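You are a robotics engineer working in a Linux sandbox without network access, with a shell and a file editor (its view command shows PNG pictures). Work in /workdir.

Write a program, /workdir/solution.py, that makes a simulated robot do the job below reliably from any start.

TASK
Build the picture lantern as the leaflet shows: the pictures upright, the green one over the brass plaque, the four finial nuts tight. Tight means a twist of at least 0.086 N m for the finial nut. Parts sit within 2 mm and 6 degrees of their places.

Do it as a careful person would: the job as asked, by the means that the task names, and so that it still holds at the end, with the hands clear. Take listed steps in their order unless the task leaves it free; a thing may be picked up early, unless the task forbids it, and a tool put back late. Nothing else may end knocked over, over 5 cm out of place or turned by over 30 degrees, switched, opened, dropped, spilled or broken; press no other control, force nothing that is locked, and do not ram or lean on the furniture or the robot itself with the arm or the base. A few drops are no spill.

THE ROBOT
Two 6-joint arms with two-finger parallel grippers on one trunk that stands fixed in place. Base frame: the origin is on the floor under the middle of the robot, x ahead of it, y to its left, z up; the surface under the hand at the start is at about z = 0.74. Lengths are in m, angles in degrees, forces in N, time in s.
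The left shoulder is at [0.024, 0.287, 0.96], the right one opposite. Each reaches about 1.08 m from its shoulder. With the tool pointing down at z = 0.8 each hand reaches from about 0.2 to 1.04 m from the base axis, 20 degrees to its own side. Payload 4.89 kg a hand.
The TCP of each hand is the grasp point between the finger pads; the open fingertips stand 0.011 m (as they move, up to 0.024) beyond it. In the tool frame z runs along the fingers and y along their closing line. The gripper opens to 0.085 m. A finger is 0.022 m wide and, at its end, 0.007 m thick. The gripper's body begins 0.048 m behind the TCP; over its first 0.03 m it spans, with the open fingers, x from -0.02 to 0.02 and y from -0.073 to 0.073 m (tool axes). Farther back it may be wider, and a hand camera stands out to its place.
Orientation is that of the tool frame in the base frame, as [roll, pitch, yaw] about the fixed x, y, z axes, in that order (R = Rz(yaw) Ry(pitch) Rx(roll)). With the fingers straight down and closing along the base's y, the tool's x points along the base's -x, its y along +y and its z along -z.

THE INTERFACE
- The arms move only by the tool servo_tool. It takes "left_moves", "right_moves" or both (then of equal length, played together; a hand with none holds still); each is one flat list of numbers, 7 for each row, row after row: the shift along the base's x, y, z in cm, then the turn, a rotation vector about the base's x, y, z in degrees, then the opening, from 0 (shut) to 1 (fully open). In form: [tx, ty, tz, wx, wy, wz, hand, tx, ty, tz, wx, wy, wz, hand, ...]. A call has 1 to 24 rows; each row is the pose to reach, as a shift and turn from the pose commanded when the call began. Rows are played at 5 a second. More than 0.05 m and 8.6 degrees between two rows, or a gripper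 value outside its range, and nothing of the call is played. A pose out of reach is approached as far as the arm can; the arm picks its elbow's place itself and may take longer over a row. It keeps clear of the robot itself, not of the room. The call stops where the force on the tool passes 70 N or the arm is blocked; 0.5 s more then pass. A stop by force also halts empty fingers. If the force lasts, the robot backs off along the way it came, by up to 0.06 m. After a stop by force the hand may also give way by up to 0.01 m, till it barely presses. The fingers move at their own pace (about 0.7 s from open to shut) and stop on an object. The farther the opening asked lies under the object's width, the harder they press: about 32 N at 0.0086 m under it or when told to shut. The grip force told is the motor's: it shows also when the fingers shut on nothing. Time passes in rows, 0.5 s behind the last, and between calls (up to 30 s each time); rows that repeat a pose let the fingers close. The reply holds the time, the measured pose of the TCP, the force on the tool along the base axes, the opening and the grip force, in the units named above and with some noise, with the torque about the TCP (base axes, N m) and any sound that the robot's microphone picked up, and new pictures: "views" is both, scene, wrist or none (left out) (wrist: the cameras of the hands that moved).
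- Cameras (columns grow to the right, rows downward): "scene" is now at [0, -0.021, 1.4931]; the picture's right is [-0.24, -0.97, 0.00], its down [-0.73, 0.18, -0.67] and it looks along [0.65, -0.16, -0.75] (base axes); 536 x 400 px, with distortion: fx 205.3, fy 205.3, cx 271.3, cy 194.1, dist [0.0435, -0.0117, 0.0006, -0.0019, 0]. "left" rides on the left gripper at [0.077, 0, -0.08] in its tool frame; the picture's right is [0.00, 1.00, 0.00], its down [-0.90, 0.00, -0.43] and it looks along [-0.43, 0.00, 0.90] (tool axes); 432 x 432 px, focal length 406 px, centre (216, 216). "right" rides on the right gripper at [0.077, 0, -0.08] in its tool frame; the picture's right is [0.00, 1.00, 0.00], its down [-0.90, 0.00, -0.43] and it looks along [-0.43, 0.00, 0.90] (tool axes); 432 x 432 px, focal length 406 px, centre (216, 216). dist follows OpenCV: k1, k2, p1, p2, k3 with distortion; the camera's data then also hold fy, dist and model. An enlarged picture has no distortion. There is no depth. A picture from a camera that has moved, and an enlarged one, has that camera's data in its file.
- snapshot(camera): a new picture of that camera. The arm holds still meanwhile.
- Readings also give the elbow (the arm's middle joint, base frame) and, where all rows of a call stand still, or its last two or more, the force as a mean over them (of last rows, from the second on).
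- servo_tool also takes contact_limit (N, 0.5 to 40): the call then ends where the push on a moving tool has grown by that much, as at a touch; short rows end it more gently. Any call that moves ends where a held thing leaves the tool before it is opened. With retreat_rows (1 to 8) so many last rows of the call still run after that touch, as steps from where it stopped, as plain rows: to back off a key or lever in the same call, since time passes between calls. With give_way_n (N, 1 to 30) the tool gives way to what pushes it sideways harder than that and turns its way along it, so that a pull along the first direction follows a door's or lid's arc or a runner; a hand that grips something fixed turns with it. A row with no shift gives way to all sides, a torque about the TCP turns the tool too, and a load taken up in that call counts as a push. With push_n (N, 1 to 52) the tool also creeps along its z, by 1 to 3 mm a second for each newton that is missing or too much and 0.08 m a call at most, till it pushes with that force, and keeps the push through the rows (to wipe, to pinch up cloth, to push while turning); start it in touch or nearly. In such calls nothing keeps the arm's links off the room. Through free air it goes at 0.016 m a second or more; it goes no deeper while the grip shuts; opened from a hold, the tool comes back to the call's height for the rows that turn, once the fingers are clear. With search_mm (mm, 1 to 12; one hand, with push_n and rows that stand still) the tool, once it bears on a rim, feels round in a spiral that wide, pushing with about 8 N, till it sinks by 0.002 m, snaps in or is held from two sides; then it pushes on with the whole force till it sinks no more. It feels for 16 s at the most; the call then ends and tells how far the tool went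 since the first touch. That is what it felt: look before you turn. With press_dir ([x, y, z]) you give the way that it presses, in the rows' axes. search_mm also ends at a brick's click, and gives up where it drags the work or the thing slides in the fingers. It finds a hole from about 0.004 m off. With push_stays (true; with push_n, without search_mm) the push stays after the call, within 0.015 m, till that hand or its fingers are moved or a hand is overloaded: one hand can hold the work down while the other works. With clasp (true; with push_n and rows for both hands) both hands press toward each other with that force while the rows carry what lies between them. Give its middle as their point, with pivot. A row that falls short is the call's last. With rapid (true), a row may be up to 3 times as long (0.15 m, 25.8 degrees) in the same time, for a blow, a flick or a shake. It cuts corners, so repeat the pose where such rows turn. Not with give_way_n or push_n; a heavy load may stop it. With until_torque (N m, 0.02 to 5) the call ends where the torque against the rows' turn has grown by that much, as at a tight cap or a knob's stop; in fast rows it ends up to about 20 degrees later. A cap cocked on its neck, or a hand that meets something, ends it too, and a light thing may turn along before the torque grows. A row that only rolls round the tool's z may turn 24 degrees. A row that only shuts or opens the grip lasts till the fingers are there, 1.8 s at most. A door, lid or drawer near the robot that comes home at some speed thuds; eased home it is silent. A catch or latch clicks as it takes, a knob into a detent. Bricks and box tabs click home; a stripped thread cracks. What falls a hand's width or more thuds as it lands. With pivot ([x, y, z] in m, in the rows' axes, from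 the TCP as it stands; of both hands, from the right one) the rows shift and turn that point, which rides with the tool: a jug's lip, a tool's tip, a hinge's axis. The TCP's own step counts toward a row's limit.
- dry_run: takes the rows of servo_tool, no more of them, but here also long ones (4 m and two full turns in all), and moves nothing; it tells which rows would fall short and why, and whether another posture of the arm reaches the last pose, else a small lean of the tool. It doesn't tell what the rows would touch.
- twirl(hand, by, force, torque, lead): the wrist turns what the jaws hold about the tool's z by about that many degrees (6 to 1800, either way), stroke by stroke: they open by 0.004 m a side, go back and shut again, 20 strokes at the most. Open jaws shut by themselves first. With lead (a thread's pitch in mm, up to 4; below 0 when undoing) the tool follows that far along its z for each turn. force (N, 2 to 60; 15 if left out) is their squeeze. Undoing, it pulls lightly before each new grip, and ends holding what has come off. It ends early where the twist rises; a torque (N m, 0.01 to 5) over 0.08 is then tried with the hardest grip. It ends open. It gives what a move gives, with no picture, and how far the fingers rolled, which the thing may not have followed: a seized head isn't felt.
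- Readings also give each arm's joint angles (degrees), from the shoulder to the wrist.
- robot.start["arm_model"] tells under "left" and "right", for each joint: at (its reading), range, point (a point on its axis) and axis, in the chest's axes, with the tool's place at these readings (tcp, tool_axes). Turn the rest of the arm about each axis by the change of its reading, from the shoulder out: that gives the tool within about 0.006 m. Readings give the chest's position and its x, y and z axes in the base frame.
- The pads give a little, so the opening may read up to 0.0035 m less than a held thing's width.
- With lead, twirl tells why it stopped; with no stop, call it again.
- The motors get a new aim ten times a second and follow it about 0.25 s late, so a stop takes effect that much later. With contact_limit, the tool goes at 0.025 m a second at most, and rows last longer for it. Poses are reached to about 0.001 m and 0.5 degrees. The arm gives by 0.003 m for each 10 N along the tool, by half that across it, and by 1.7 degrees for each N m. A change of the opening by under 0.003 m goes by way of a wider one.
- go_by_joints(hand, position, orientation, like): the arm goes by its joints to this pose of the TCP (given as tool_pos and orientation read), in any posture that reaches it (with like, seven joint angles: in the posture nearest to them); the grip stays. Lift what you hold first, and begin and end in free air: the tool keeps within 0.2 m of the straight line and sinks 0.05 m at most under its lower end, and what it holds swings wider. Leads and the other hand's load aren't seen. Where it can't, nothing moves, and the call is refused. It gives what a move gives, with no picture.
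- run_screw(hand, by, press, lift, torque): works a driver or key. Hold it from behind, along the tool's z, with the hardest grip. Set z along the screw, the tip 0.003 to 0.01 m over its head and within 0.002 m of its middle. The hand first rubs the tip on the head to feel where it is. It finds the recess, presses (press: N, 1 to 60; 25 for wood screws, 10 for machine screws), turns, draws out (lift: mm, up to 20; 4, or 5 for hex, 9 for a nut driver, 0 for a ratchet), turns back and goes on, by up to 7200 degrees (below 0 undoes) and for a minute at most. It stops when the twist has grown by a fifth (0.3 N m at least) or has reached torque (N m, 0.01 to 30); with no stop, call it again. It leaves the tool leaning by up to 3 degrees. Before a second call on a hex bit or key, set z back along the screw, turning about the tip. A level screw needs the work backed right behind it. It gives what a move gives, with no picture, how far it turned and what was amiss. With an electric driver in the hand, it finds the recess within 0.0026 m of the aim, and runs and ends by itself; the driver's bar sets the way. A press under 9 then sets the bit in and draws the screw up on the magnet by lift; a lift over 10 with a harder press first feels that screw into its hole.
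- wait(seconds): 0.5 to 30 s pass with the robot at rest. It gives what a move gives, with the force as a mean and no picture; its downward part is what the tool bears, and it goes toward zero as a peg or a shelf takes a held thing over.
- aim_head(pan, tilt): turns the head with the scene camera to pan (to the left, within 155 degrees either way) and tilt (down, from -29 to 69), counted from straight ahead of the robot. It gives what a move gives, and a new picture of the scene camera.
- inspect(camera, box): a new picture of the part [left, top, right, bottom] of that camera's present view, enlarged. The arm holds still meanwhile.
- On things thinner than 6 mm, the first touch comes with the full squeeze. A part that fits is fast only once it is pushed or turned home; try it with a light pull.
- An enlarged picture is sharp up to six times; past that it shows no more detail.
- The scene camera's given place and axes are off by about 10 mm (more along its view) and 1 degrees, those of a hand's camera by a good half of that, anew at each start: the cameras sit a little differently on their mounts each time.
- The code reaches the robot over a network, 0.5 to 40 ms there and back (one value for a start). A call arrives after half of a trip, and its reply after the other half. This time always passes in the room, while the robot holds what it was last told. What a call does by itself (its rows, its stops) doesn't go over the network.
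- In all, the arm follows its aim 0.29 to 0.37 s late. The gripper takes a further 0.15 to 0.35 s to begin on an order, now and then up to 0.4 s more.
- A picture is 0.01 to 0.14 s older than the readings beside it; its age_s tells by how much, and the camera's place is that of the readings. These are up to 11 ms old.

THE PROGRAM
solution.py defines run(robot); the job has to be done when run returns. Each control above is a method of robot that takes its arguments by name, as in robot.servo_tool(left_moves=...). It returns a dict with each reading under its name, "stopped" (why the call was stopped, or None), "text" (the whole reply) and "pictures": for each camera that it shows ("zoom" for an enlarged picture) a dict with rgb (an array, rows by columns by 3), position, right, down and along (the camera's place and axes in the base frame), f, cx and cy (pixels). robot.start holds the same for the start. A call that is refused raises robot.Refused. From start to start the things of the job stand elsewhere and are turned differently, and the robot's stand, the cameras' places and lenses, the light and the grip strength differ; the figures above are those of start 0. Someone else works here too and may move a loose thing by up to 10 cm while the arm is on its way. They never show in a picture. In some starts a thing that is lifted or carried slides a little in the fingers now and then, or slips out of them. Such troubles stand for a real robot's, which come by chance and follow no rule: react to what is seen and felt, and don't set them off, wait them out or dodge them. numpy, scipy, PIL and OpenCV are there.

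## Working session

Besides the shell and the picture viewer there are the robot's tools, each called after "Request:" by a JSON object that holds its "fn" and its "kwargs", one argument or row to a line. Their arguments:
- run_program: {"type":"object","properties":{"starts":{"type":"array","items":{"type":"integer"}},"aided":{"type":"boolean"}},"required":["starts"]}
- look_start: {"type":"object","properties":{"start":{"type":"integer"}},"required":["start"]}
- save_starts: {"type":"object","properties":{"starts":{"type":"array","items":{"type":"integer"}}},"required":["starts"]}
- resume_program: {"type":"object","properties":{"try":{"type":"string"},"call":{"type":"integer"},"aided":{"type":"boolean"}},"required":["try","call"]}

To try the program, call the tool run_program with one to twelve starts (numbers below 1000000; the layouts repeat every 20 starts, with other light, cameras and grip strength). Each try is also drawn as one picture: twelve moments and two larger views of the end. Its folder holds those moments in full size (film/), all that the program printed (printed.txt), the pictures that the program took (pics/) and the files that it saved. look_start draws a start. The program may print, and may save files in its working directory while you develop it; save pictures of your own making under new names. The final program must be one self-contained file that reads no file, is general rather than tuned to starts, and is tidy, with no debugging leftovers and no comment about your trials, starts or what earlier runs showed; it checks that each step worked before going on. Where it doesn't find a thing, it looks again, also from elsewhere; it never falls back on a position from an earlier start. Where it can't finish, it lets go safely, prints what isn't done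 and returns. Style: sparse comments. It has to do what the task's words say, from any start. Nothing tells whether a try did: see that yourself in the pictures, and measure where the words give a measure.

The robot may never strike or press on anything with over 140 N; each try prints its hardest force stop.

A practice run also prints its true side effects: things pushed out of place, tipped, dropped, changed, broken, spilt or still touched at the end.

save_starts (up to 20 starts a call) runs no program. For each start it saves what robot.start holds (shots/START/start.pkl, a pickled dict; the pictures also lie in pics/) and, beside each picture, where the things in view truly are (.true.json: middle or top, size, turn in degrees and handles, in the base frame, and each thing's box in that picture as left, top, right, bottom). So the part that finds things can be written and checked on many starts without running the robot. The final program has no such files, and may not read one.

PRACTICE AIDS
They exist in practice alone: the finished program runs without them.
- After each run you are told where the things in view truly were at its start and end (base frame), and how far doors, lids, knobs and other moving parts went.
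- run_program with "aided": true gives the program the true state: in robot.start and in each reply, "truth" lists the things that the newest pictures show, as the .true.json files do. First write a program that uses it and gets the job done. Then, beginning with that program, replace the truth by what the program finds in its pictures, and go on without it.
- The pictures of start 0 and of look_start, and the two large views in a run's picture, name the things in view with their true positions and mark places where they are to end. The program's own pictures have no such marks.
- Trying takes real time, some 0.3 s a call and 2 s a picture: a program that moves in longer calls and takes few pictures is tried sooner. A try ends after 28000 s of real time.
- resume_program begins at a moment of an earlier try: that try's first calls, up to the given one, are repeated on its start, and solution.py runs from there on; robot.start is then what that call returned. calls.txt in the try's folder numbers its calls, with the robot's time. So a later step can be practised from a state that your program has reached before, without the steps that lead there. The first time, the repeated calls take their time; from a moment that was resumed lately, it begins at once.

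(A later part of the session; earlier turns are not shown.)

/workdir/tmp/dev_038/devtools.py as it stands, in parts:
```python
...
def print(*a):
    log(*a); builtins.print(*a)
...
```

View /workdir/tmp/b.png

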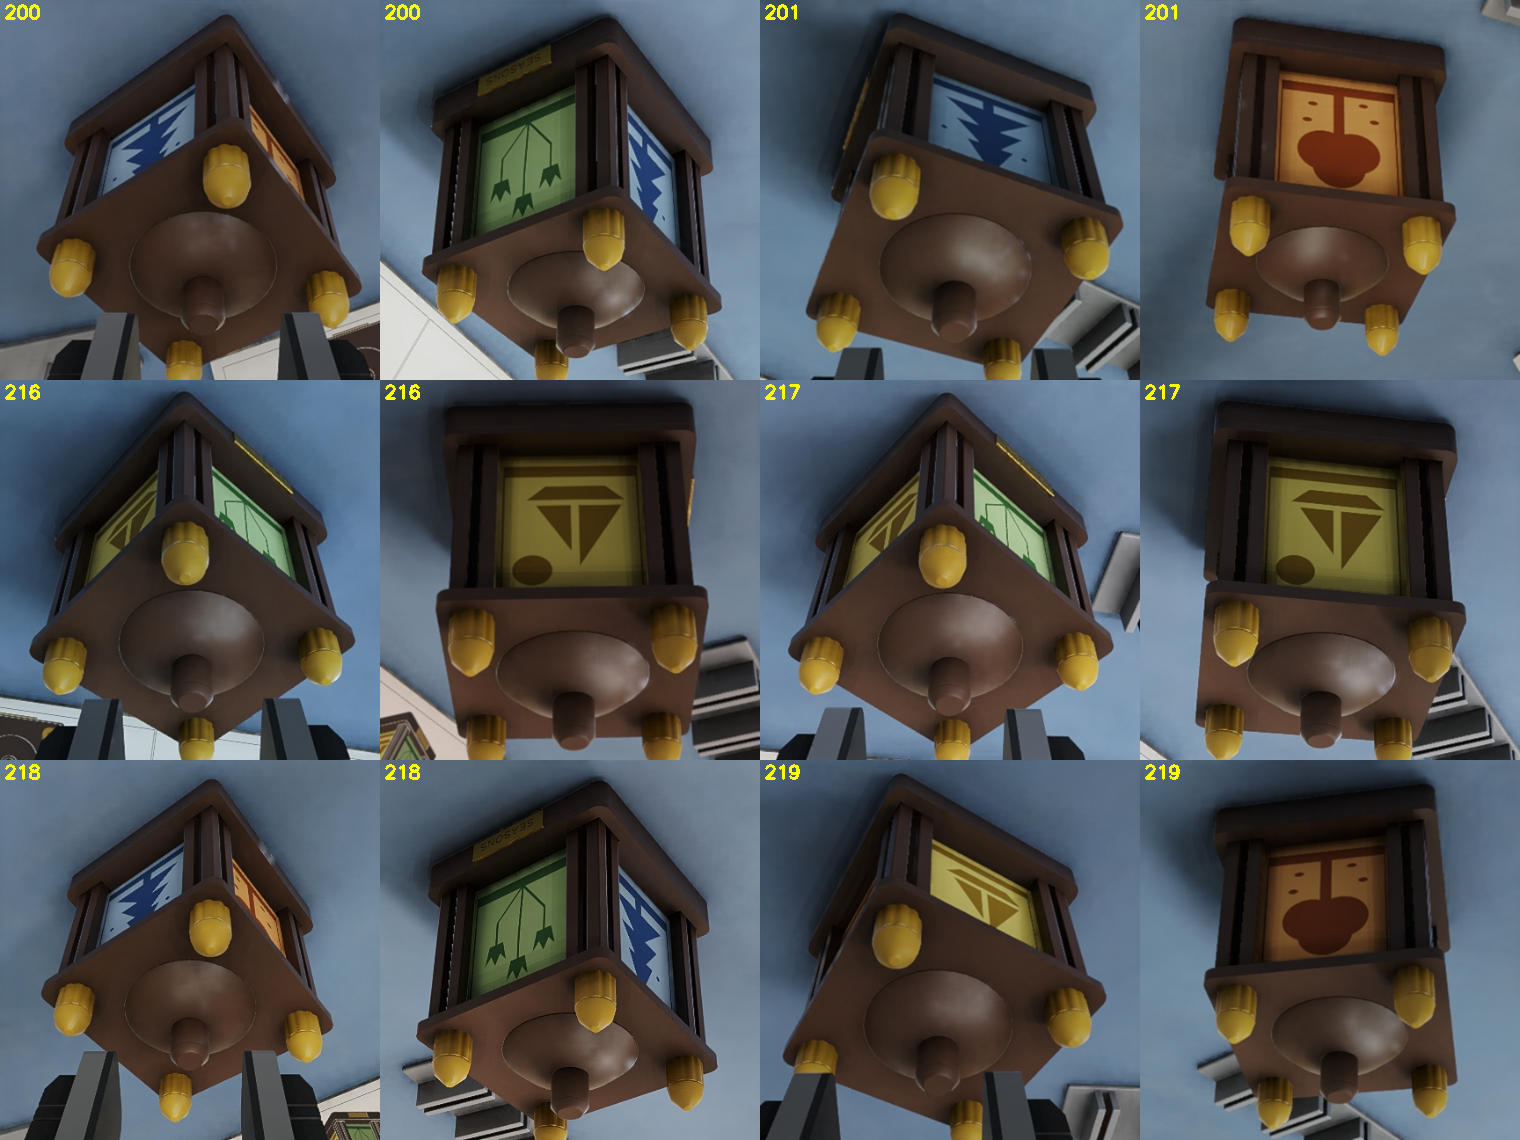

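View /workdir/tmp/a.png

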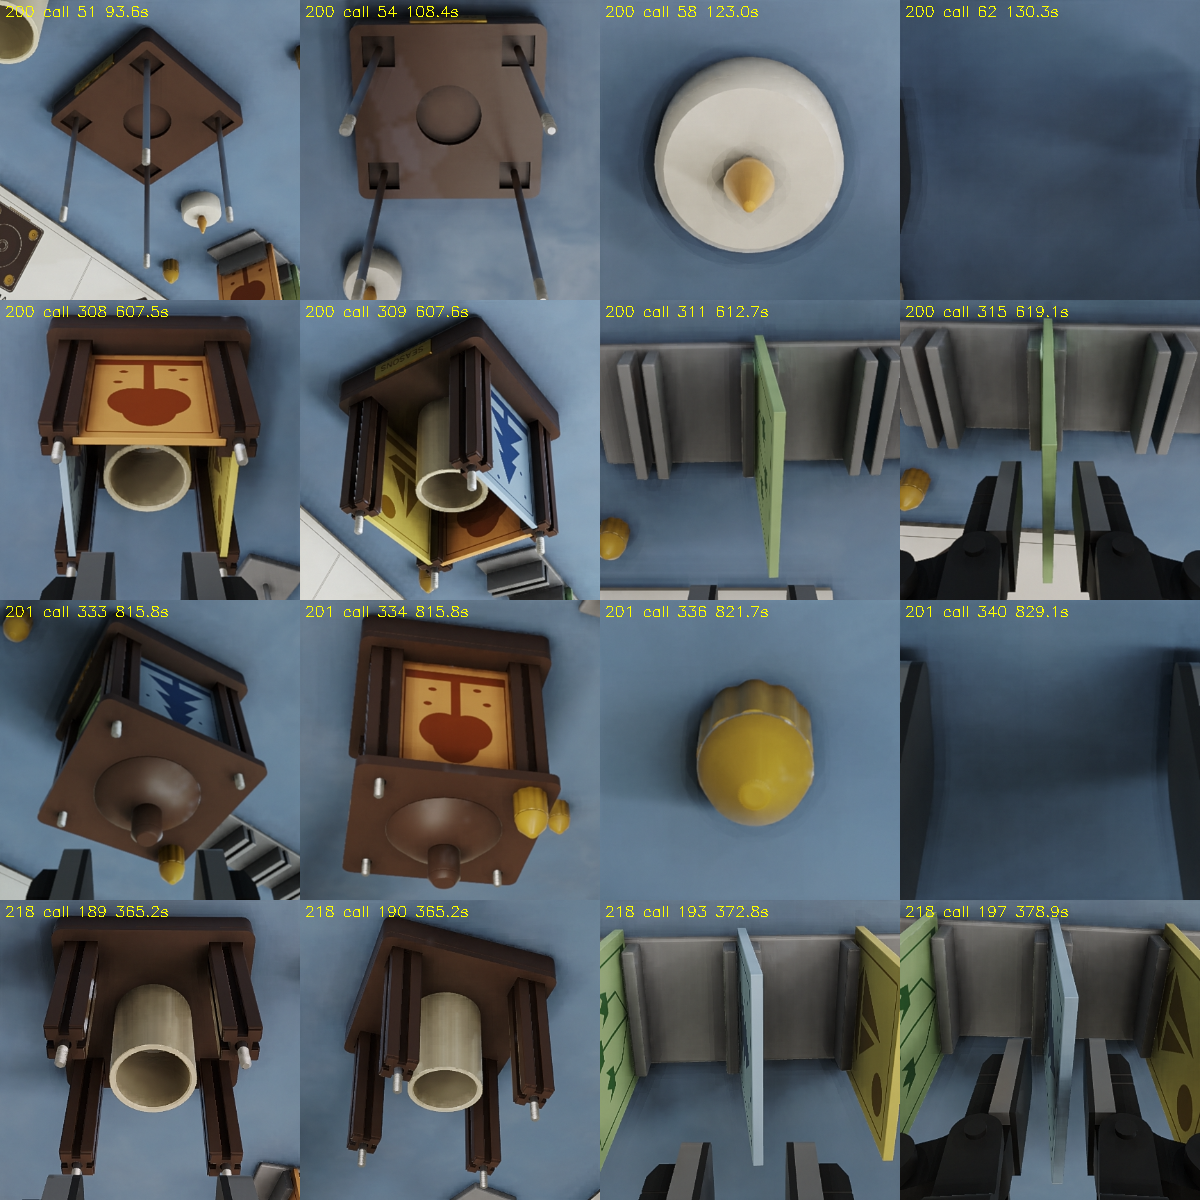

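View /workdir/runs/041_start201/film.png

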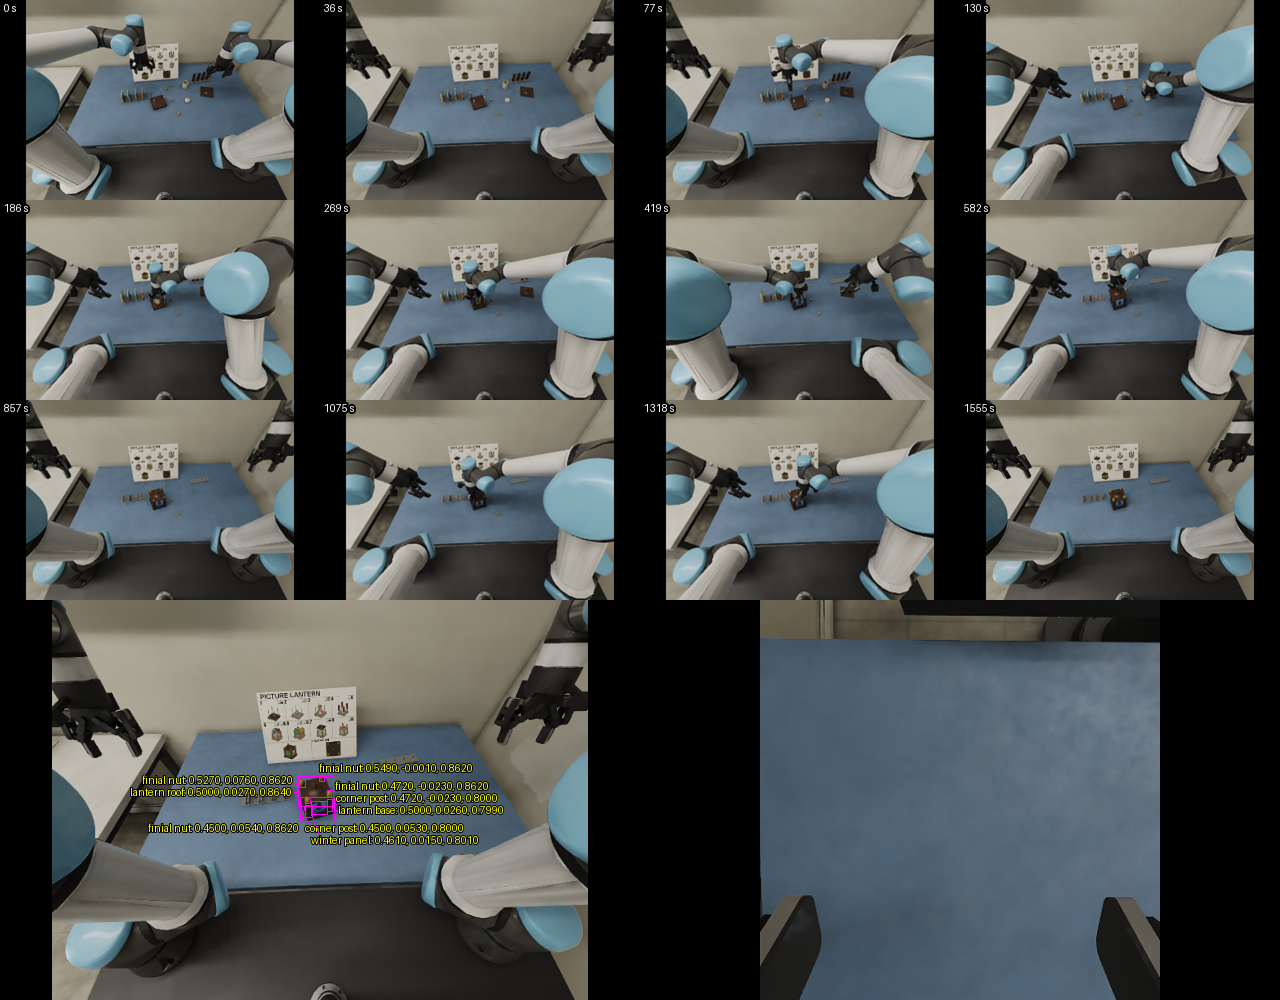

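```bash
cd /workdir && sed -n 310,345p runs/041_start200/calls.txt | cut -c1-200; echo; sed -n 190,225p runs/041_start218/calls.txt | cut -c1-200; cat tmp/pics.py; grep -n "def " dev/p5_job.py
```

```text
310 612.7 s servo_tool
311 612.7 s inspect
312 616.2 s servo_tool
313 617.0 s go_by_joints
314 619.0 s servo_tool
315 619.1 s inspect
316 621.1 s servo_tool
317 623.0 s servo_tool
318 624.6 s servo_tool
319 627.1 s servo_tool
320 631.3 s servo_tool
321 635.2 s servo_tool
322 637.2 s servo_tool
323 637.2 s snapshot
324 640.3 s servo_tool
325 640.3 s snapshot
326 643.2 s servo_tool
327 643.2 s snapshot
328 646.3 s servo_tool
329 646.3 s snapshot
330 649.6 s servo_tool
331 651.6 s servo_tool
332 651.7 s snapshot
333 654.7 s servo_tool
334 654.8 s snapshot
335 657.6 s servo_tool
336 657.6 s snapshot
337 660.7 s servo_tool
338 660.7 s snapshot
339 664.0 s servo_tool
340 674.5 s servo_tool
341 674.5 s inspect
342 677.8 s servo_tool
343 677.8 s inspect
344 681.1 s servo_tool
345 681.1 s inspect

190 365.2 s inspect
191 369.4 s servo_tool
192 372.8 s servo_tool
193 372.8 s inspect
194 376.1 s servo_tool
195 376.9 s go_by_joints
196 378.9 s servo_tool
197 378.9 s inspect
198 380.7 s servo_tool
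199 383.1 s servo_tool
200 387.5 s servo_tool
201 391.3 s servo_tool
202 393.4 s servo_tool
203 393.4 s snapshot
204 396.4 s servo_tool
205 396.4 s snapshot
206 399.2 s servo_tool
207 399.3 s snapshot
208 402.3 s servo_tool
209 402.3 s snapshot
210 405.5 s servo_tool
211 407.6 s servo_tool
212 407.6 s snapshot
213 410.6 s servo_tool
214 410.6 s snapshot
215 413.4 s servo_tool
216 413.5 s snapshot
217 416.5 s servo_tool
218 416.5 s snapshot
219 419.7 s servo_tool
220 430.7 s servo_tool
221 430.8 s inspect
222 434.0 s servo_tool
223 434.0 s inspect
224 437.2 s servo_tool
225 437.2 s inspect
# usage: pics.py RUN firstcall lastcall [size] [cols]
import sys,glob,cv2,numpy as np
d='runs/'+sys.argv[1]; a,b=int(sys.argv[2]),int(sys.argv[3]); S=int(sys.argv[4]) if len(sys.argv)>4 else 260; cols=int(sys.argv[5]) if len(sys.argv)>5 else 6
C=[l.split() for l in open(d+'/calls.txt')]
P=[p for p in sorted(glob.glob(d+'/pics/*.png'),key=lambda p:int(p.split('/')[-1].split('_')[0])) if '/000_' not in p]
shots=[c for c in C if c[3] in('snapshot','inspect')]
ims=[]
for c,p in zip(shots,P):
    if a<=int(c[0])<=b:
        im=cv2.resize(cv2.imread(p),(S,S),interpolation=cv2.INTER_AREA); cv2.putText(im,'%s %ss'%(c[0],c[1]),(4,16),0,0.5,(0,255,255),1); ims.append(im)
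while len(ims)%cols: ims.append(ims[0]*0)
cv2.imwrite(sys.argv[6] if len(sys.argv)>6 else 'tmp/a.png',np.vstack([np.hstack(ims[i:i+cols]) for i in range(0,len(ims),cols)]))
52:def around(shape, T, margin):
57:def hand_of(arm, body=False):
61:def clearance(tool, opening, points):
67:def cheapest(plans):
71:def top_hold(kind, yaw, lean=0, higher=0):
75:def width_in(kind, hold):
80:def side_holds(kind):
98:    def __init__(self, robot):
108:    def wanted(self):
111:    def parts(self, goal):
114:    def on_lantern(self, part):
117:    def lantern(self):
124:    def surroundings(self, skip=None):
127:    def assembly(self):
130:    def obstacles(self, skip=None):
135:    def cruising_height(self):
138:    def clear_of_leaflet(self, tools):
142:    def route(self, start, target, hang):
152:    def travel(self, arm, target, polite=True, **options):
171:    def overlook(self, arm, x, y, lean):
175:    def station(self, arm, place=PARKED):
180:    def face(self, arm, point, distance, yaw, lean, busy=None):
193:    def watch(self, arm, work):
198:    def settle(self, arm, target, tip, tolerance, across=None):
213:    def lower(self, arm, z, step):
219:    def touch_down(self, arm, z):
223:    def rise(self, arm, height, way=UP):
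226:    def withdraw(self):
232:    def tour(self, stops):
243:    def find_lantern(self, survey, depth=0.5):
260:    def face_plaque(self, views):
277:    def find_plaque(self, views):
290:    def calibrate(self, arm):
309:        def misses(x):
325:    def calibrate_both(self):
336:    def get_ready(self):
348:    def take_stock(self, views):
366:    def survey_rest(self, views, colour):
374:    def examine(self, part):
395:    def look_for(self, goals):
422:    def room(self, tool, width, obstacles, spread=14):
428:    def price(self, grasp, room, spare):
434:    def plans(self, part, goal, places, holds):
462:    def free_places(self, part):
472:    def choose(self, goals, parts):
485:    def side_plans(self, part):
504:    def spot(self, arm, part, slack):
524:    def fetch(self, plan):
558:    def drag(self, part):
581:    def hold_out(self, goals, parts):
603:    def carry(self, arm, place):
609:    def let_go(self, arm, way=UP, distance=0.03):
614:    def set_down(self, arm, place):
622:    def empty_hands(self):
631:    def sight_lantern(self, arm, views, hiding):
652:    def sight(self, arm):
673:    def follow_lantern(self, arm):
686:    def wiggle(self, arm):
691:    def insert(self, arm, seat):
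716:    def fit_in(self, plan):
742:    def screw(self, arm):
761:    def unscrew(self, arm):
768:    def check(self, arm, goal):
794:    def review(self, arm, goal, fast):
805:    def carry_out(self, goals):
823:    def build(self):
843:def run(robot):
```

```bash
cd /workdir && sed -n 500,602p dev/p5_job.py; python3 tmp/pics.py 041_start200 311 372 250 6 tmp/a.png; python3 tmp/pics.py 041_start218 193 250 250 6 tmp/b.png
```

```text
                    yield Plan(cost + self.price(grasp, room, spare) - 2 * arm.side * grasp[1, 3], arm, twin, None, hold, seat)

    # ------------------------------------------------------------ fetching a part

    def spot(self, arm, part, slack):
        """The part's pose as the hand's own camera sees it."""
        points = around(part.shape, part.T, slack * MM + 0.004)
        views, others = [arm.look(points)], self.surroundings(part) + [(self.lantern(), self.base)] + hand_of(arm)
        if arm.other.load:
            views, others = views + [arm.other.look(points)], others + hand_of(arm.other)
            free, frame = freedom(4, 4, 4, 3, 3, 3), pose(part.middle)
        elif tilt_of(part.T) > 5:
            free, frame = freedom(slack, slack, 0.2, 0.3, 0.3, slack), pose(part.middle)
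        else:
            lean = {'panel': (2.5, 0), 'post': (1, 1)}.get(part.kind, (0, 0))
            free, frame = freedom(slack, slack, 0.2, *lean, slack * 0.6 * bool(KINDS[part.kind].period)), part.T
        fit = search(views, part.shape, part.T, free, others, frame)
        for view in views: keep('spot ' + part.kind, view, items=[(part.kind, fit.T)], others=others)  #dbg
        log('   spot', part, fmt(inv(part.T) @ fit.T), round(fit.score, 2), fit.count)
        in_view = fit.count > 20
        if in_view and fit.score < 0.35 and not self.on_lantern(part):
            raise Lost(part)
        return fit.T if in_view and fit.score > 0.35 else part.T

    def fetch(self, plan):
        """Takes the part up, or over from the other hand."""
        arm, part, giver = plan.arm, plan.part, plan.arm.other.load and plan.arm.other
        width, grasp = width_in(part.kind, plan.hold) * MM, part.T @ plan.hold
        way = -grasp[:3, 2] if giver else unit(UP - grasp[2, 1] * grasp[:3, 1])
        extent = apply(inv(plan.hold), part.shape.corners) @ grasp[:3, :3].T @ way
        self.things = [thing for thing in self.things if not np.allclose(thing.middle, part.middle)]
        self.tried.append(grasp)
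        arm.opening = width + 0.014
        self.travel(arm, pose(max(0.07, 0.13 + extent.min(), extent.max() + 0.04) * way) @ grasp)
        part.T = self.spot(arm, part, 2 if self.on_lantern(part) else 7)
        grasp = part.T @ plan.hold
        above = pose((extent.max() + 0.03) * way) @ grasp
        if not self.travel(arm, above, contact_limit=6):
            raise Lost(part)
        self.settle(arm, above, np.zeros(3), 0.0006)
        if not arm.play(path(arm.aim, grasp, 0.005, ease=False) + [grasp], contact_limit=6, give_way_n=8):
            raise Lost(part)
        if not giver:
            self.spot(arm, part, 1.5)
        origin = self.base @ self.free_places(part)[0] @ turn('z', -yaw_of(plan.hold @ DOWN)) if giver else part.T
        load = Load(part, inv(arm.tool) @ part.T, width, origin)
        if part.kind == 'nut' and any(gap(self.base @ goal.T @ shift(z=0.004), part.T)[0] < 0.006 for goal in STEPS[-1]):
            self.unscrew(arm)
        arm.grip(0)
        arm.load = load
        log('   gripped', arm.width, arm.force, fmt(inv(grasp) @ arm.tool))
        if arm.holds() and giver:
            self.let_go(giver, -giver.aim[:3, 2], 0.07)
        elif arm.holds():
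            self.rise(arm, 0.03, way)
        if not arm.holds():
            raise Lost(part)

    def drag(self, part):
        """Slides a part that no hand can take toward the open, with the shut fingertips on top of it."""
        obstacles, points = self.obstacles(part), apply(part.T, part.shape.frame)
        top = part.middle + part.shape.corners[:, 1].max() * UP
        choices = []
        for arm, yaw, lean, along in product(self.arms, range(-120, 121, 15), (0, 20, -20), (0, -0.25, 0.25)):
            tool = pointing(top + 2 * along * (part.middle - part.T[:3, 3]), yaw, lean) @ shift(z=-fingertip(0) * MM)
            room, spare = self.room(tool, 0, obstacles, 2), arm.spare_reach(shift(z=0.16) @ tool)
            if room > 0.002 and spare > 0:
                choices.append(Plan(self.price(tool, room, spare) + 4 * abs(along), arm, part, None, tool, None))
        if not choices or abs(tilt_of(part.T) - 90) > 30 or points[:, 2].min() > self.table + 0.005:
            return
        arm, tool = cheapest(choices).arm, cheapest(choices).hold
        ways = np.c_[circle(1), np.zeros(32)]
        way = max(ways, key=lambda way: sum(cdist(points + d * way, obstacles).min() for d in (0.01, 0.02, 0.04, 0.06)))
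        log('DRAG', part, arm.name, 'heading %.0f tilt %.0f' % (heading(tool), 180 - tilt_of(tool)), way, 'call', self.robot.n)
        self.tried.append(tool)
        arm.opening = 0.0
        if self.travel(arm, shift(z=0.15) @ tool) and self.touch_down(arm, tool[2, 3]):
            arm.play(path(arm.aim, pose(0.06 * way) @ arm.aim, 0.004, ease=False), push_n=3, press_dir=[0, 0, -1], contact_limit=12)
            log('   dragged', fmt(inv(tool) @ arm.tool), arm.force)
            arm.aim = arm.tool

    def hold_out(self, goals, parts):
        """Picks up a fallen part by its sides and holds it out; gives the other hand's plan for it."""
        plan = cheapest(plan for part in parts for plan in self.side_plans(part))
        if plan is None:
            for part in parts[:1]:
                self.drag(part)
            raise Lost(goals[0])
        arm, part = plan.arm, plan.part
        log('SIDE', part, arm.name, 'cost %.2f' % plan.cost, 'heading %.0f tilt %.0f' % (heading(part.T @ plan.hold), 180 - tilt_of(part.T @ plan.hold)), 'hold', fmt(plan.hold), 'call', self.robot.n)
        self.station(arm.other)
        self.fetch(plan)
        if plan.seat is not None:
            self.set_down(arm, self.base @ plan.seat)
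            raise Lost(part)
        slant = pose(np.add(MEETING, self.table * UP)) @ turn('x', arm.side * (180 - tilt_of(plan.hold)) / 2) @ shift(z=-plan.hold[2, 3])
        self.travel(arm, max((slant @ turn('z', k) @ plan.hold for k in (0, 180)), key=tilt_of))
        part.T = arm.tool @ arm.load.held
        plan = arm.holds() and self.choose(goals, [part])
        if not plan:
            raise Lost(part)
        return plan
```

View /workdir/tmp/a.png

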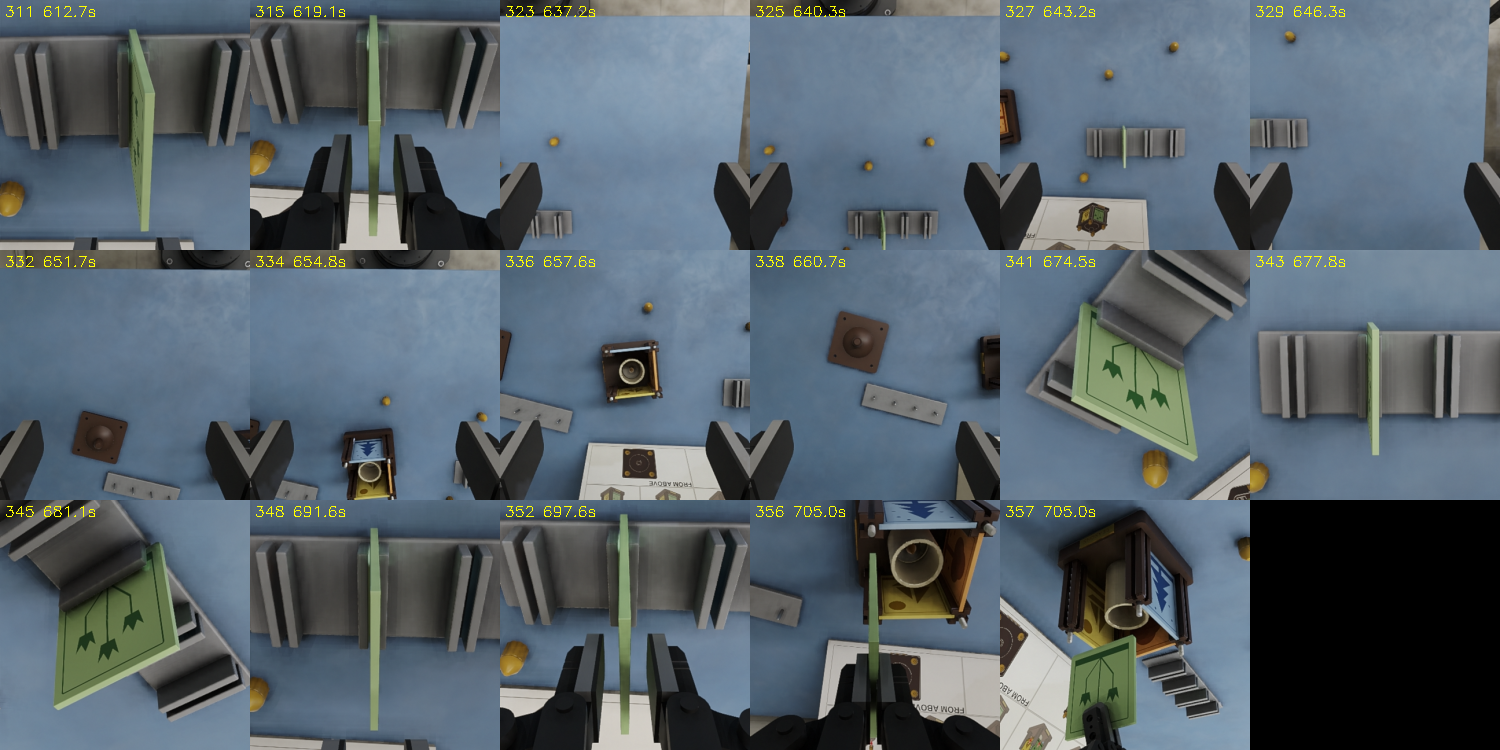

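View /workdir/tmp/b.png

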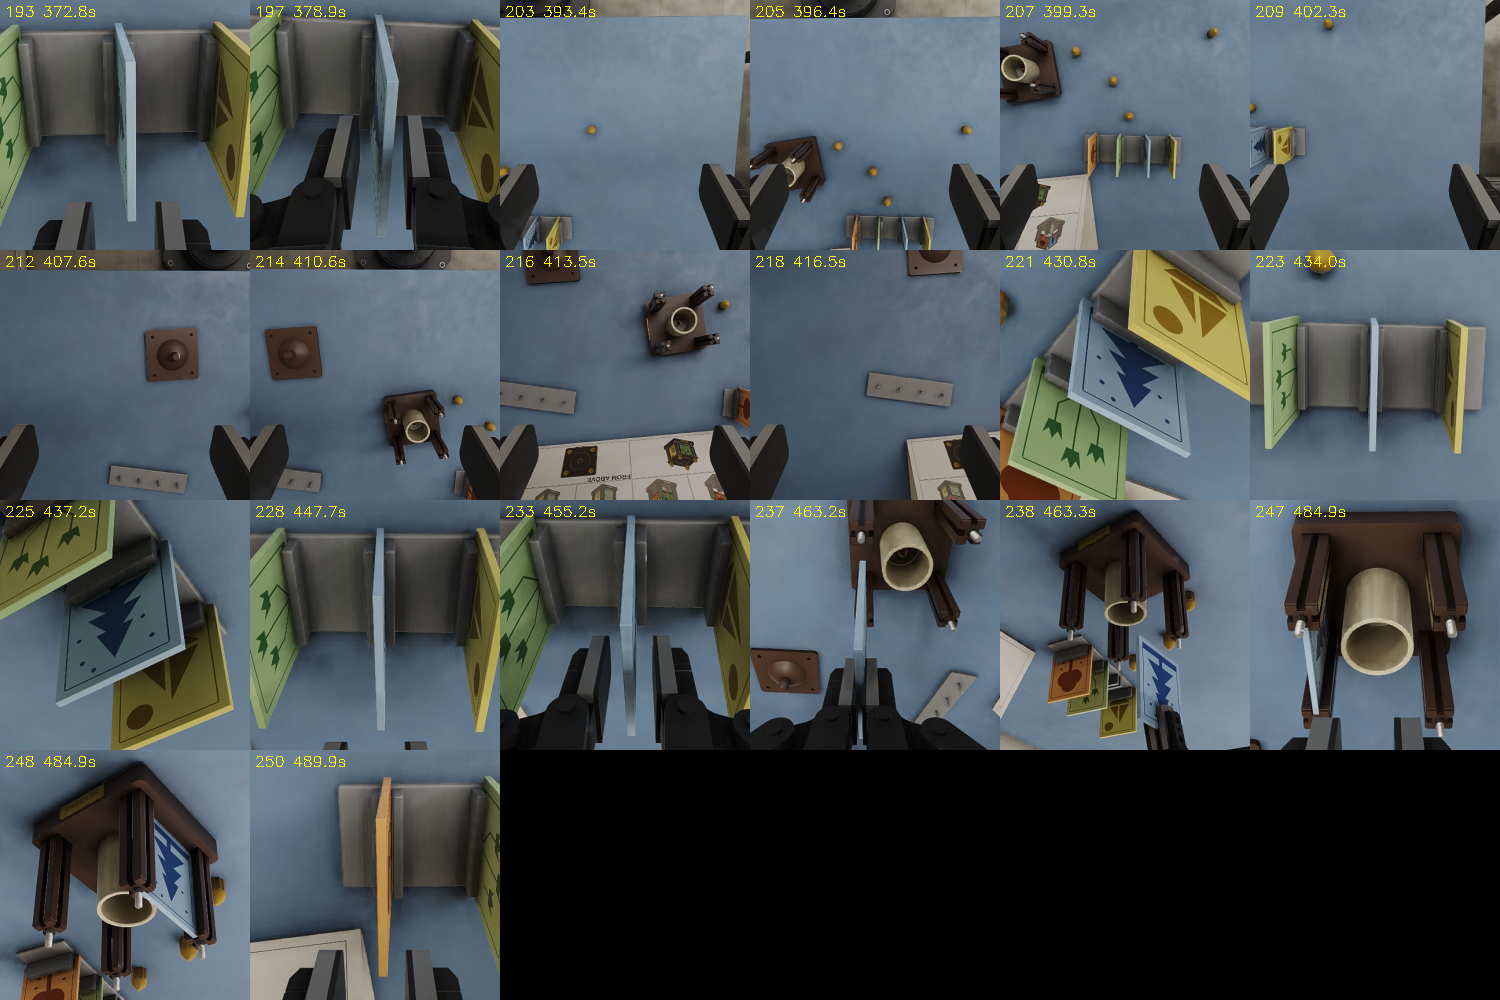

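```bash
cd /workdir; for s in 216 217 219 218 201 200; do echo "== $s"; awk '{printf "%s", substr($4,1,1)=="s" ? ($4=="snapshot"?"P":".") : ($4=="inspect"?"i":($4=="twirl"?"T":($4=="go_by_joints"?"g":"?")))}' runs/041_start$s/calls.txt; echo; done; for d in runs/038_*; do echo "== $d"; awk '{printf "%s", substr($4,1,1)=="s" ? ($4=="snapshot"?"P":".") : ($4=="inspect"?"i":($4=="twirl"?"T":($4=="go_by_joints"?"g":"?")))}' $d/calls.txt; echo; done; sed -n 603,860p dev/p5_job.py
```

```text
== 216
...P.P.P.P..P.P.P.P..i.i.i.i.i.i.i..i.i.i.i.i.i.i...i.g.i...ii.g.....ii.i.g.i...ii.g......ii.i.g..i...iig...........ii.i.g.i...iig..........ii.i.g.i...iig...........ii.i.g.i...iig.........ii..i.g.i...iig........ii.i.g..i...iig.......ii.i.g.i...iig.......ii.i.g.i...iig.......ii...i.g.i...iig.......ii..i.g.i...ii.g...TTT.....ii.i.g.i...ii.g.....TTT.....ii.i.g.i...ii.g...TTT.....ii.i.g.i...ii.g......gTTT.....ii..
== 217
...P.P.P.P..P.P.P.P..i.i.i.i.i.i.i..i.i.i.i.i.i.i...i.g.i...ii.g.......ii..i.g.i...ii.g......ii.i.g.i...iig..........ii.i.g.i...iig.........ii..i.g.i...iig.............iig........iig.......iig........ii...i.g.i...iig...........ii..i.g.i...iig........ii.i.g.i...iig........ii.i.g.i...iig...........ii.i.g.i...iig.......ii..i.g.i...iig......ii..i.g.i...ii.g...TTT.....ii.i.g.i...ii.g..TTT.....ii.i.g.i...ii.g..TTT.....ii.i.g..i...ii.g..TTT.....ii..
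== 219
...P.P.P.P..P.P.P.P..i.i.i.i.i.i.i..i.i.i.i.i.i.i...i...i..i...i.g.i...ii.g.....ii.i.g.i...ii.g.....ii.i.g.i...iig........ii.i.g.i...iig........ii.i.g.i...iig...........ii.i.g.i...iig........ii..i.g.i...iig.........ii.i.g.i...iig..............ii.i.g.i...iig......ii.i.g.i...iig.......ii..i.g.i...iig...........ii.i.g.i...ii.g..TTT.....ii..i.g..i...ii.g...TTT.....ii.i.g.i...ii.g....TTT.....ii.i.g.i...ii.g..TTT.....ii..
== 218
...P.P.P.P..P.P.P.P..i.i.i.i.i.i.i..i.i.i.i.i.i.i..i...i.g.i...ii.g......ii.i.g.i...ii.g.....ii.i.g.i...iig...........ii.i.g.i...iig..........ii.i.g.i...iig..........ii.i.g.i...iig........ii..i.g.i.....P.P.P.P..P.P.P.P..i.i.i..i.g..i...iig.......ii.i.g.i...iig......ii.i.g.i...iig.......ii.i.g.i...iig.............ii..i.g.i...iig......ii..i.g.i...ii.g...TTT.....ii.i.g.i...ii.g...TTT.....ii.i.g.i...ii.g....TTT.....ii.i.g.i...ii.g........g.TTT.....ii..
== 201
...P.P.P.P..P.P.P.P..i.i.i.i.i.i.i..i.i.i.i.i.i.i..i...i.g.i...ii.g.....ii.i.g..i...ii.g......ii.i.g.i...iig.........ii.i.g.i...iig........ii.i.g.i...iig...........ii.i.g.i...iig.........ii..i.g.i...iig...........ii.i.g..i...iig........ii.i.g.i...iig........ii.i.g.i...iig.......ii..i.g.i...iig.............ii.i.g.i...ii.g..TTT.....ii.i.g.i.....P.P.P.P..P.P.P.P..i.i.i.i.i.i..i.g...i...ii.g..TTT.....ii.i.g.i...ii.g..TTT.....ii.i.g.i...ii.g.....g..TTT.....ii..
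== 200
...P.P.P.P..P.P.P.P..i.i.i.i...i.i.i..i.i.i.i.i.i.i..i...i.g.i.....P.P.P.P..P.P.P.P..i.i.i..i.g.i...ii.g.....ii..i.g.i...ii.g......ii.i.g.i...iig............ii.i.g.i...iig.........ii.i.g.i...iig.........ii.i.g.i...iig........ii..i.g.i...iig........ii.i.g.i...iig................ii.i.g.i...iig...............ii.i.g.i.......P.P.P.P..P.P.P.P..i.i.i..i.g.i...iig................ii..i.g..i...iig......ii.i.g.i...ii.g.....TTT.....ii..i.g.i...ii.g..TTT.....ii.i.g.i...ii.g....TTT.....ii.i.g.i...ii.g...TTT.....ii..
== runs/038_start210
...P.P.P.P..P.P.P.P..i.i.i.i.i.i.i..i.i.i.i.i.i.i...i.g.i...ii.g.....ii..i.g.i...ii.g.....ii...i.g.i...iig..............ii.i.g.i...iig.............ii.i.g.i...iig.........ii.i.g.i...iig.........ii..i.g.i...iig......ii.i.g.i...iig........ii.i.g.i...iig......ii.i.g.i...iig......ii..i.g.i.....P.P.P.P..P.P.P.P..i.i.i..i.g.i...iig.......ii..i.g.i...ii.g..TTT.....ii..i.g.i...ii.g...TTT.....ii.i.g..i...ii.g..TTT.....ii...i.g..i...ii.g..TTT.....ii..
== runs/038_start211
...P.P.P.P..P.P.P.P..i.i.i.i.i.i.i..i.i.i.i.i.i.i...i.g.i.....P.P.P.P..P.P.P.P..i.i.i..i.g.i...ii.g.....ii.i.g.i...ii.g.....ii..i.g..i....iig........ii.ii.ii.i.g.i...iig............iig..........ii.ii.ii.i.g.i...iig........ii.i.g.i...iig.........ii..i.g.i....iig.........ii.i.g.i...iig..........ii..i.g.i...iig........ii.i.g.i...iig......ii.i.g.i...iig......ii.i.g.i...iig...........ii..i.g.i...iig..........ii..i.g..i...ii.g..TTT......ii.i.g.i...ii.g....TTT.....ii..i.g.i...ii.g....TTT.....ii..i.g.i...ii.g..TTT.....ii..
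== runs/038_start212
...P.P.P.P..P.P.P.P..i.i.i.i.i.i.i..i.i.i.i.i.i.i...i.g.i...ii.g......ii.i.g.i...ii.g.....ii.i.g.i...iig........ii.i.g.i...iig........ii.i.g.i...iig.........ii.i.g.i...iig...........ii..i.g...i...iig..........ii.i.g.i...iig............ii.i.g.i...iig.......ii.i.g..i...iig......ii..i.g.i...iig......ii..i.g..i...ii.g.....TTT.....ii.i.g..i...ii.g....g.TTT.....ii.i.g..i...ii.g...TTT.....ii.i.g.i...ii.g..TTT.....ii..
== runs/038_start213
...P.P.P.P..P.P.P.P..i.i.i.i.i.i.i..i.i.i.i.i.i.i...i....i.g.i...ii.g.......ii..i.g.i...ii.g.....ii..i.g.i...iig..........ii.i.g.i...iig........iig..........ii.i.g.i...iig.........ii.i.g..i...iig..........ii..i.g.i...iig........ii.i.g.i...iig.........ii.i.g.i...iig......ii.i.g.i...iig.........ii...i.g.i...iig......ii..i.g..i...ii.g....TTT.....ii.i.g.i...ii.g..TTT.....ii.i.g..i...ii.g..TTT.....ii.i.g.i...ii.g.....TTT.....ii..
== runs/038_start214
...P.P.P.P..P.P.P.P..i.i.i.i.i.i.i..i.i.i.i.i.i.i...i.g..i...ii.g.....ii.i.g.i...ii.g.....ii..i.g.i...iig.........ii.i.g.i...iig.........ii.i.g.i...iig........ii.i.g.i...iig..........ii..i.g.i...iig.......ii.i.g..i...iig...........ii.i.g..i...iig........ii.i.g..i...iig.........ii..i.g.i...iig.......ii.i.g.i...ii.g...TTT.....ii..i.g.i...ii.g....TTT.....ii..i.g.i...ii.g.............TTT......ii..i.g.i...ii.g......TTT.....ii..
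== runs/038_start215
...P.P.P.P..P.P.P.P..i.i.i.i.i.i.i..i.i.i.i.i.i.i...i.g.i...ii.g......ii.i.g.i...ii.g.....ii..i.g.i....iig........ii...i.g.i...iig...........ii.i.g..i...iig........ii.i.g.i...iig........ii..i.g.i...iig.........ii.i.g.i...iig........ii.i.g..i...iig.........ii.i.g.i...ii.g.......ii..i.g.i...iig......ii..i.g.i...ii.g..TTT.....ii.i.g.i...ii.g...TTT.....ii.i.g.i...ii.g..TTT.....ii.i.g.i...ii.g..TTT.....ii..
    def carry(self, arm, place):
        """Brings the load over that place, at cruising height; False if it has left the hand."""
        hover = shift(z=max(0, self.cruising_height() - place[2, 3])) @ place @ inv(arm.load.held)
        self.travel(arm, hover)
        return arm.holds()

    def let_go(self, arm, way=UP, distance=0.03):
        arm.grip(max(arm.width, arm.load.width if arm.load else 0) + 0.01)
        arm.load = None
        self.rise(arm, distance, way)

    def set_down(self, arm, place):
        part, held = arm.load[:2]
        if self.carry(arm, place):
            self.touch_down(arm, (place @ inv(held))[2, 3])
            part.T = pose((*(arm.tool @ held)[:2, 3], place[2, 3]), place[:3, :3])
            self.things.append(part)
        self.let_go(arm)

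    def empty_hands(self):
        for arm in sorted(self.arms, key=Arm.holds):
            if arm.holds():
                self.set_down(arm, arm.load.origin)
            elif arm.load or arm.opening < FULL_OPENING:
                self.let_go(arm, -arm.aim[:3, 2], 0.05)

    # ------------------------------------------------------------ fitting a part

    def sight_lantern(self, arm, views, hiding):
        """The base's pose for the arm's own view; the other view is shifted to agree with it."""
        lantern = self.lantern()
        fits = []
        for view in views:
            others = hiding + hand_of(arm, view.arm is not arm)
            near, far = freedom(4, 4, 0.5, 0.1, 0.1, 2), freedom(12, 12, 0.5, 0.1, 0.1, 10)
            fit = search_outward([view], lantern, self.base, near, far, 0.6, others)
            built = [(goal.shape, fit.T @ goal.T) for goal in self.built]
            fine = refine([view], SHAPES['base'], fit.T, freedom(0.3, 0.3, 0.2, 0.03, 0.03, 0.3), others + built)
            fits.append(Fit(fine.T, fit.score, fit.count))
            log('   base by', view.arm.name, fmt(inv(self.base) @ fit.T), round(fit.score, 2), fit.count, 'fine', fmt(inv(fit.T) @ fine.T), round(fine.score, 2), fine.count)
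        own, other = (fit.score > 0.4 and fit.count > 60 for fit in fits)
        if not (own or other):
            return None
        base = fits[0 if own else 1].T
        if own and other:
            views[1].reported = base @ inv(fits[1].T) @ views[1].reported
        self.base = standing((*base[:2, 3], self.table), yaw_of(base))
        return base

    def sight(self, arm):
        """Measures with both hands' cameras how the load sits in the hand; gives the base's pose."""
        part, held = arm.load[:2]
        T = arm.tool @ held
        points = np.vstack([around(SHAPES['base'], self.base, 0.004), around(part.shape, T, 0.004)])
        views = [arm.look(points), arm.other.look(points)]
        T = views[0].tool @ held
        base = self.sight_lantern(arm, views, [(part.shape, T)])
        if base is None:
            return None
        others = [(self.lantern(), base)] + hand_of(arm)
        spin = 8 if part.kind == 'roof' else 1.5
        tilt = (0.1, 0.2) if part.kind == 'nut' else (1, 4)
        near, far = freedom(2.5, 0.7, 4, *tilt, spin), freedom(10, 0.7, 15, tilt[0], 18, spin)
        fit = search_outward(views, part.shape, T, near, far, 0.74, others, views[0].tool @ shift(z=0.012))
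        log('   held change', fmt(inv(T) @ fit.T), round(fit.score, 2), fit.count)
        for view in views: keep('sight ' + part.kind, view, items=[(part.kind, fit.T), ('base', base)], others=others)  #dbg
        if fit.score > 0.4:
            arm.load = arm.load._replace(held=inv(views[0].tool) @ fit.T)
        return base

    def follow_lantern(self, arm):
        """Finds the lantern again without emptying that hand."""
        self.travel(arm, shift(z=0.05) @ arm.aim)
        views = [arm.look(), arm.other.look()]
        hiding = hand_of(arm) + ([(arm.load.part.shape, arm.tool @ arm.load.held)] if arm.load else [])
        for stop in TOURS[0] + TOURS[1]:
            if self.find_lantern(Survey(views, self.table, self.surroundings() + hiding)):
                return
            if not arm.other.crowds(self.overlook(arm.other, *stop)):
                self.station(arm.other, stop)
                views.append(arm.other.look())
        raise Trouble('the base was not found again')

    def wiggle(self, arm):
        square = [(1, 0), (1, 1), (0, 1), (-1, 1), (-1, 0), (-1, -1), (0, -1), (1, -1), (1, 0), (0, 0), (0, 0)]
        arm.play([shift(x * MM, y * MM) @ arm.aim for x, y in square], push_n=2, press_dir=[0, 0, -1])
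        arm.aim = arm.tool

    def insert(self, arm, seat):
        """Lowers the load to its seat; gives how far above that it stays."""
        part, held = arm.load[:2]
        kind = KINDS[part.kind]
        home = seat @ inv(held)
        floor, lift = home[2, 3], self.table + kind.entry * MM - seat[2, 3]
        start = shift(z=lift + 0.005) @ home
        if arm.aim[2, 3] > start[2, 3] + 0.03 and not arm.go(shift(z=0.005) @ start, contact_limit=6):
            return arm.tool[2, 3] - floor
        self.settle(arm, start, held[:3, 3], kind.aim * MM, seat[:3, 1] if part.kind == 'panel' else None)
        for _ in range(4):
            for height, step in ((lift - 0.005, 0.001), (0.009, 0.003), (-0.006, 0.001)):
                if not self.lower(arm, floor + height, step):
                    break
            stuck = arm.tool[2, 3] - floor
            log('   touch', fmt(inv(seat) @ arm.tool @ held), arm.force)
            deep = NUT_RESTS if part.kind == 'nut' else 0.001
            if stuck < (-0.004 if part.kind == 'post' else deep) or not arm.holds():
                break
            self.wiggle(arm)
            log('   wiggled', fmt(inv(seat) @ arm.tool @ held), arm.force)
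            if not deep < arm.tool[2, 3] - floor < stuck - 0.0008:
                break
        return arm.tool[2, 3] - floor

    def fit_in(self, plan):
        """Brings the part to its seat and keeps hold of it; False if it has left the hand."""
        arm, kind = plan.arm, KINDS[plan.part.kind]
        blocked = 0
        for attempt in range(6):
            if not self.carry(arm, self.base @ plan.seat):
                return False
            self.watch(arm.other, self.base @ plan.seat @ plan.hold)
            base = self.sight(arm)
            if base is None:
                self.follow_lantern(arm)
                continue
            seat = base @ plan.seat
            if not kind.period:
                seat = seat @ turn('z', yaw_of(arm.tool @ arm.load.held) - yaw_of(seat))
            high = self.insert(arm, seat)
            if not arm.holds() or kind.stops[0] < high / MM < kind.stops[1] + 0.4 * attempt:
                return arm.holds()
            log('!! not seated', high)
            depth = self.table + kind.entry * MM - (arm.tool @ arm.load.held)[2, 3]
            self.rise(arm, max(0, depth) + 0.005)
            blocked += depth < -0.004
            if blocked > 1:
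                break
        raise Lost(plan.part)

    def screw(self, arm):
        """Runs the nut in the hand down until the twist is reached, then snugs it slowly; False if it never gets tight."""
        square = pointing((arm.tool @ arm.load.held)[:3, 3] + KINDS['nut'].grip * MM * UP, heading(arm.aim))
        distance, angle = gap(square, arm.tool)
        if distance > 0.004 or angle > 1.5:
            arm.grip(arm.width + 0.01)
            arm.go(square, step=0.005)
            self.settle(arm, square, np.zeros(3), 0.0004)
        for _ in range(5):
            arm.twirl(1800, NUT_TORQUE)
            if arm.stopped:
                break
        if 'torque asked' not in (arm.stopped or ''):
            return False
        arm.grip(0)
        arm.play([arm.aim @ turn('z', 0.75 * k) for k in range(1, 15)], until_torque=SNUG_TORQUE)
        log('   snug', arm.stopped, arm.torque)
        return True

    def unscrew(self, arm):
        for _ in range(3):
            arm.twirl(-1800, 2 * NUT_TORQUE)
            if arm.width < KINDS['nut'].width * MM + 0.002:
                return
        raise Trouble('a nut is stuck on its rod')

    def check(self, arm, goal):
        """The part's pose in the frame of its seat, if it is seen near there."""
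        error, start = None, heading(arm.aim)
        for more in (0, 40, -40):
            self.face(arm, apply(self.base, (0, 0, 0.09)), 0.3, start + more, 15)
            self.watch(arm.other, arm.aim)
            points = np.vstack([around(SHAPES['base'], self.base, 0.004), around(goal.shape, self.base @ goal.T, 0.01)])
            views = [arm.look(points), arm.other.look(points)]
            base = self.sight_lantern(arm, views, [(goal.shape, self.base @ goal.T)])
            if base is None:
                self.follow_lantern(arm)
                continue
            others = [(self.lantern(), base)] + hand_of(arm)
            fit = search(views, goal.shape, base @ goal.T @ shift(z=0.002), freedom(1.5, 1.5, 4, 1, 1, 2), others)
            if fit.score < 0.6:
                perched = search(views, goal.shape, base @ goal.T @ shift(z=0.01), freedom(8, 8, 8, 6, 6, 10), others)
                log('   perched', fmt(inv(base @ goal.T) @ perched.T), round(perched.score, 2), perched.count)
                fit = perched if perched.score > max(0.6, fit.score + 0.1) else fit
            for view in views: keep('check ' + goal.kind, view, items=[(goal.kind, fit.T)], others=others)  #dbg
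            log('   placed', fmt(inv(base @ goal.T) @ fit.T), round(fit.score, 2), fit.count)
            if fit.score > 0.53:
                error = inv(base @ goal.T) @ fit.T
                if np.linalg.norm(error[:3, 3]) < SEATED:
                    break
        return error

    def review(self, arm, goal, fast):
        """Counts the goal as built, or notes its part as one to be fitted again; False if none is seen there."""
        error = self.check(arm, goal)
        if error is not None and fast and np.linalg.norm(error[:3, 3]) < SEATED:
            self.built.append(goal)
            self.tried.clear()
        elif error is not None:
            log('!! sits badly')
            self.things.append(Thing(goal.kind, goal.colour, self.base @ goal.T @ error))
        return error is not None

    def carry_out(self, goals):
        """One attempt at one of these goals."""
        parts = self.parts(goals[0])
        parts = [part for part in parts if self.on_lantern(part)] or parts
        plan = self.choose(goals, parts) or self.hold_out(goals, parts)
        arm, part, goal = plan.arm, plan.part, plan.goal
        log('PLAN', part, 'RELAY' * (goal is None), arm.name, 'cost %.2f' % plan.cost, 'headings %.0f %.0f' % (heading(part.T @ plan.hold), heading(self.base @ plan.seat @ plan.hold)), 'lean %.0f' % (180 - tilt_of(plan.hold)), 'call', self.robot.n, self.robot.last['time_s'])
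        if not arm.other.load:
            self.watch(arm.other, self.base @ plan.seat @ plan.hold)
        self.fetch(plan)
        if goal is None:
            return self.set_down(arm, self.base @ plan.seat)
        fitted = self.fit_in(plan)
        fast = part.kind != 'nut' or (fitted and self.screw(arm))
        self.let_go(arm)
        if np.linalg.norm((arm.tool - self.base @ plan.seat)[:2, 3]) > 0.04 or not self.review(arm, goal, fast):
            raise Lost(part)

    def build(self):
        self.get_ready()
        save(self, 'ready')  #dbg
        for step in STEPS:
            for _ in range(3 * len(step) + 6):
                goals = [goal for goal in step if goal not in self.built]
                if not goals:
                    break
                try:
                    self.carry_out(goals)
                    save(self, 'built%d' % len(self.built))  #dbg
                except Lost as lost:
                    log('!! LOST', lost, 'call', self.robot.n); report_truth(self)
                    self.empty_hands()
                    self.look_for(goals)
                    save(self, 'lost%d' % self.robot.n)  #dbg
            if any(goal not in self.built for goal in step):
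                raise Trouble(f'the {step[0]} could not be put in its place')


def run(robot):
    robot = Spy(robot)  #dbg
    job = Job(robot)
    resume(job)  #dbg
    try:
        job.build()
    except (Trouble, ValueError, robot.Refused) as trouble:
        print(f'Stopped: {trouble}.')
        with suppress(robot.Refused):
            job.empty_hands()
    with suppress(robot.Refused):
        job.withdraw()
    report_truth(job)  #dbg
    print(f"Not done: {', '.join(map(str, job.wanted()))}." if job.wanted() else 'The lantern is built.')
```

```bash
cd /workdir && cat > solution.py <<'EOF'
def run(robot):
    s = robot.start
    print({k: s[k] for k in s if k in ('stopped', 'time_s', 'left_grip_width', 'left_finger_force', 'left_tool_pos', 'left_force')})
    print(s['text'][:900])
EOF
```

```text
(no output)
```

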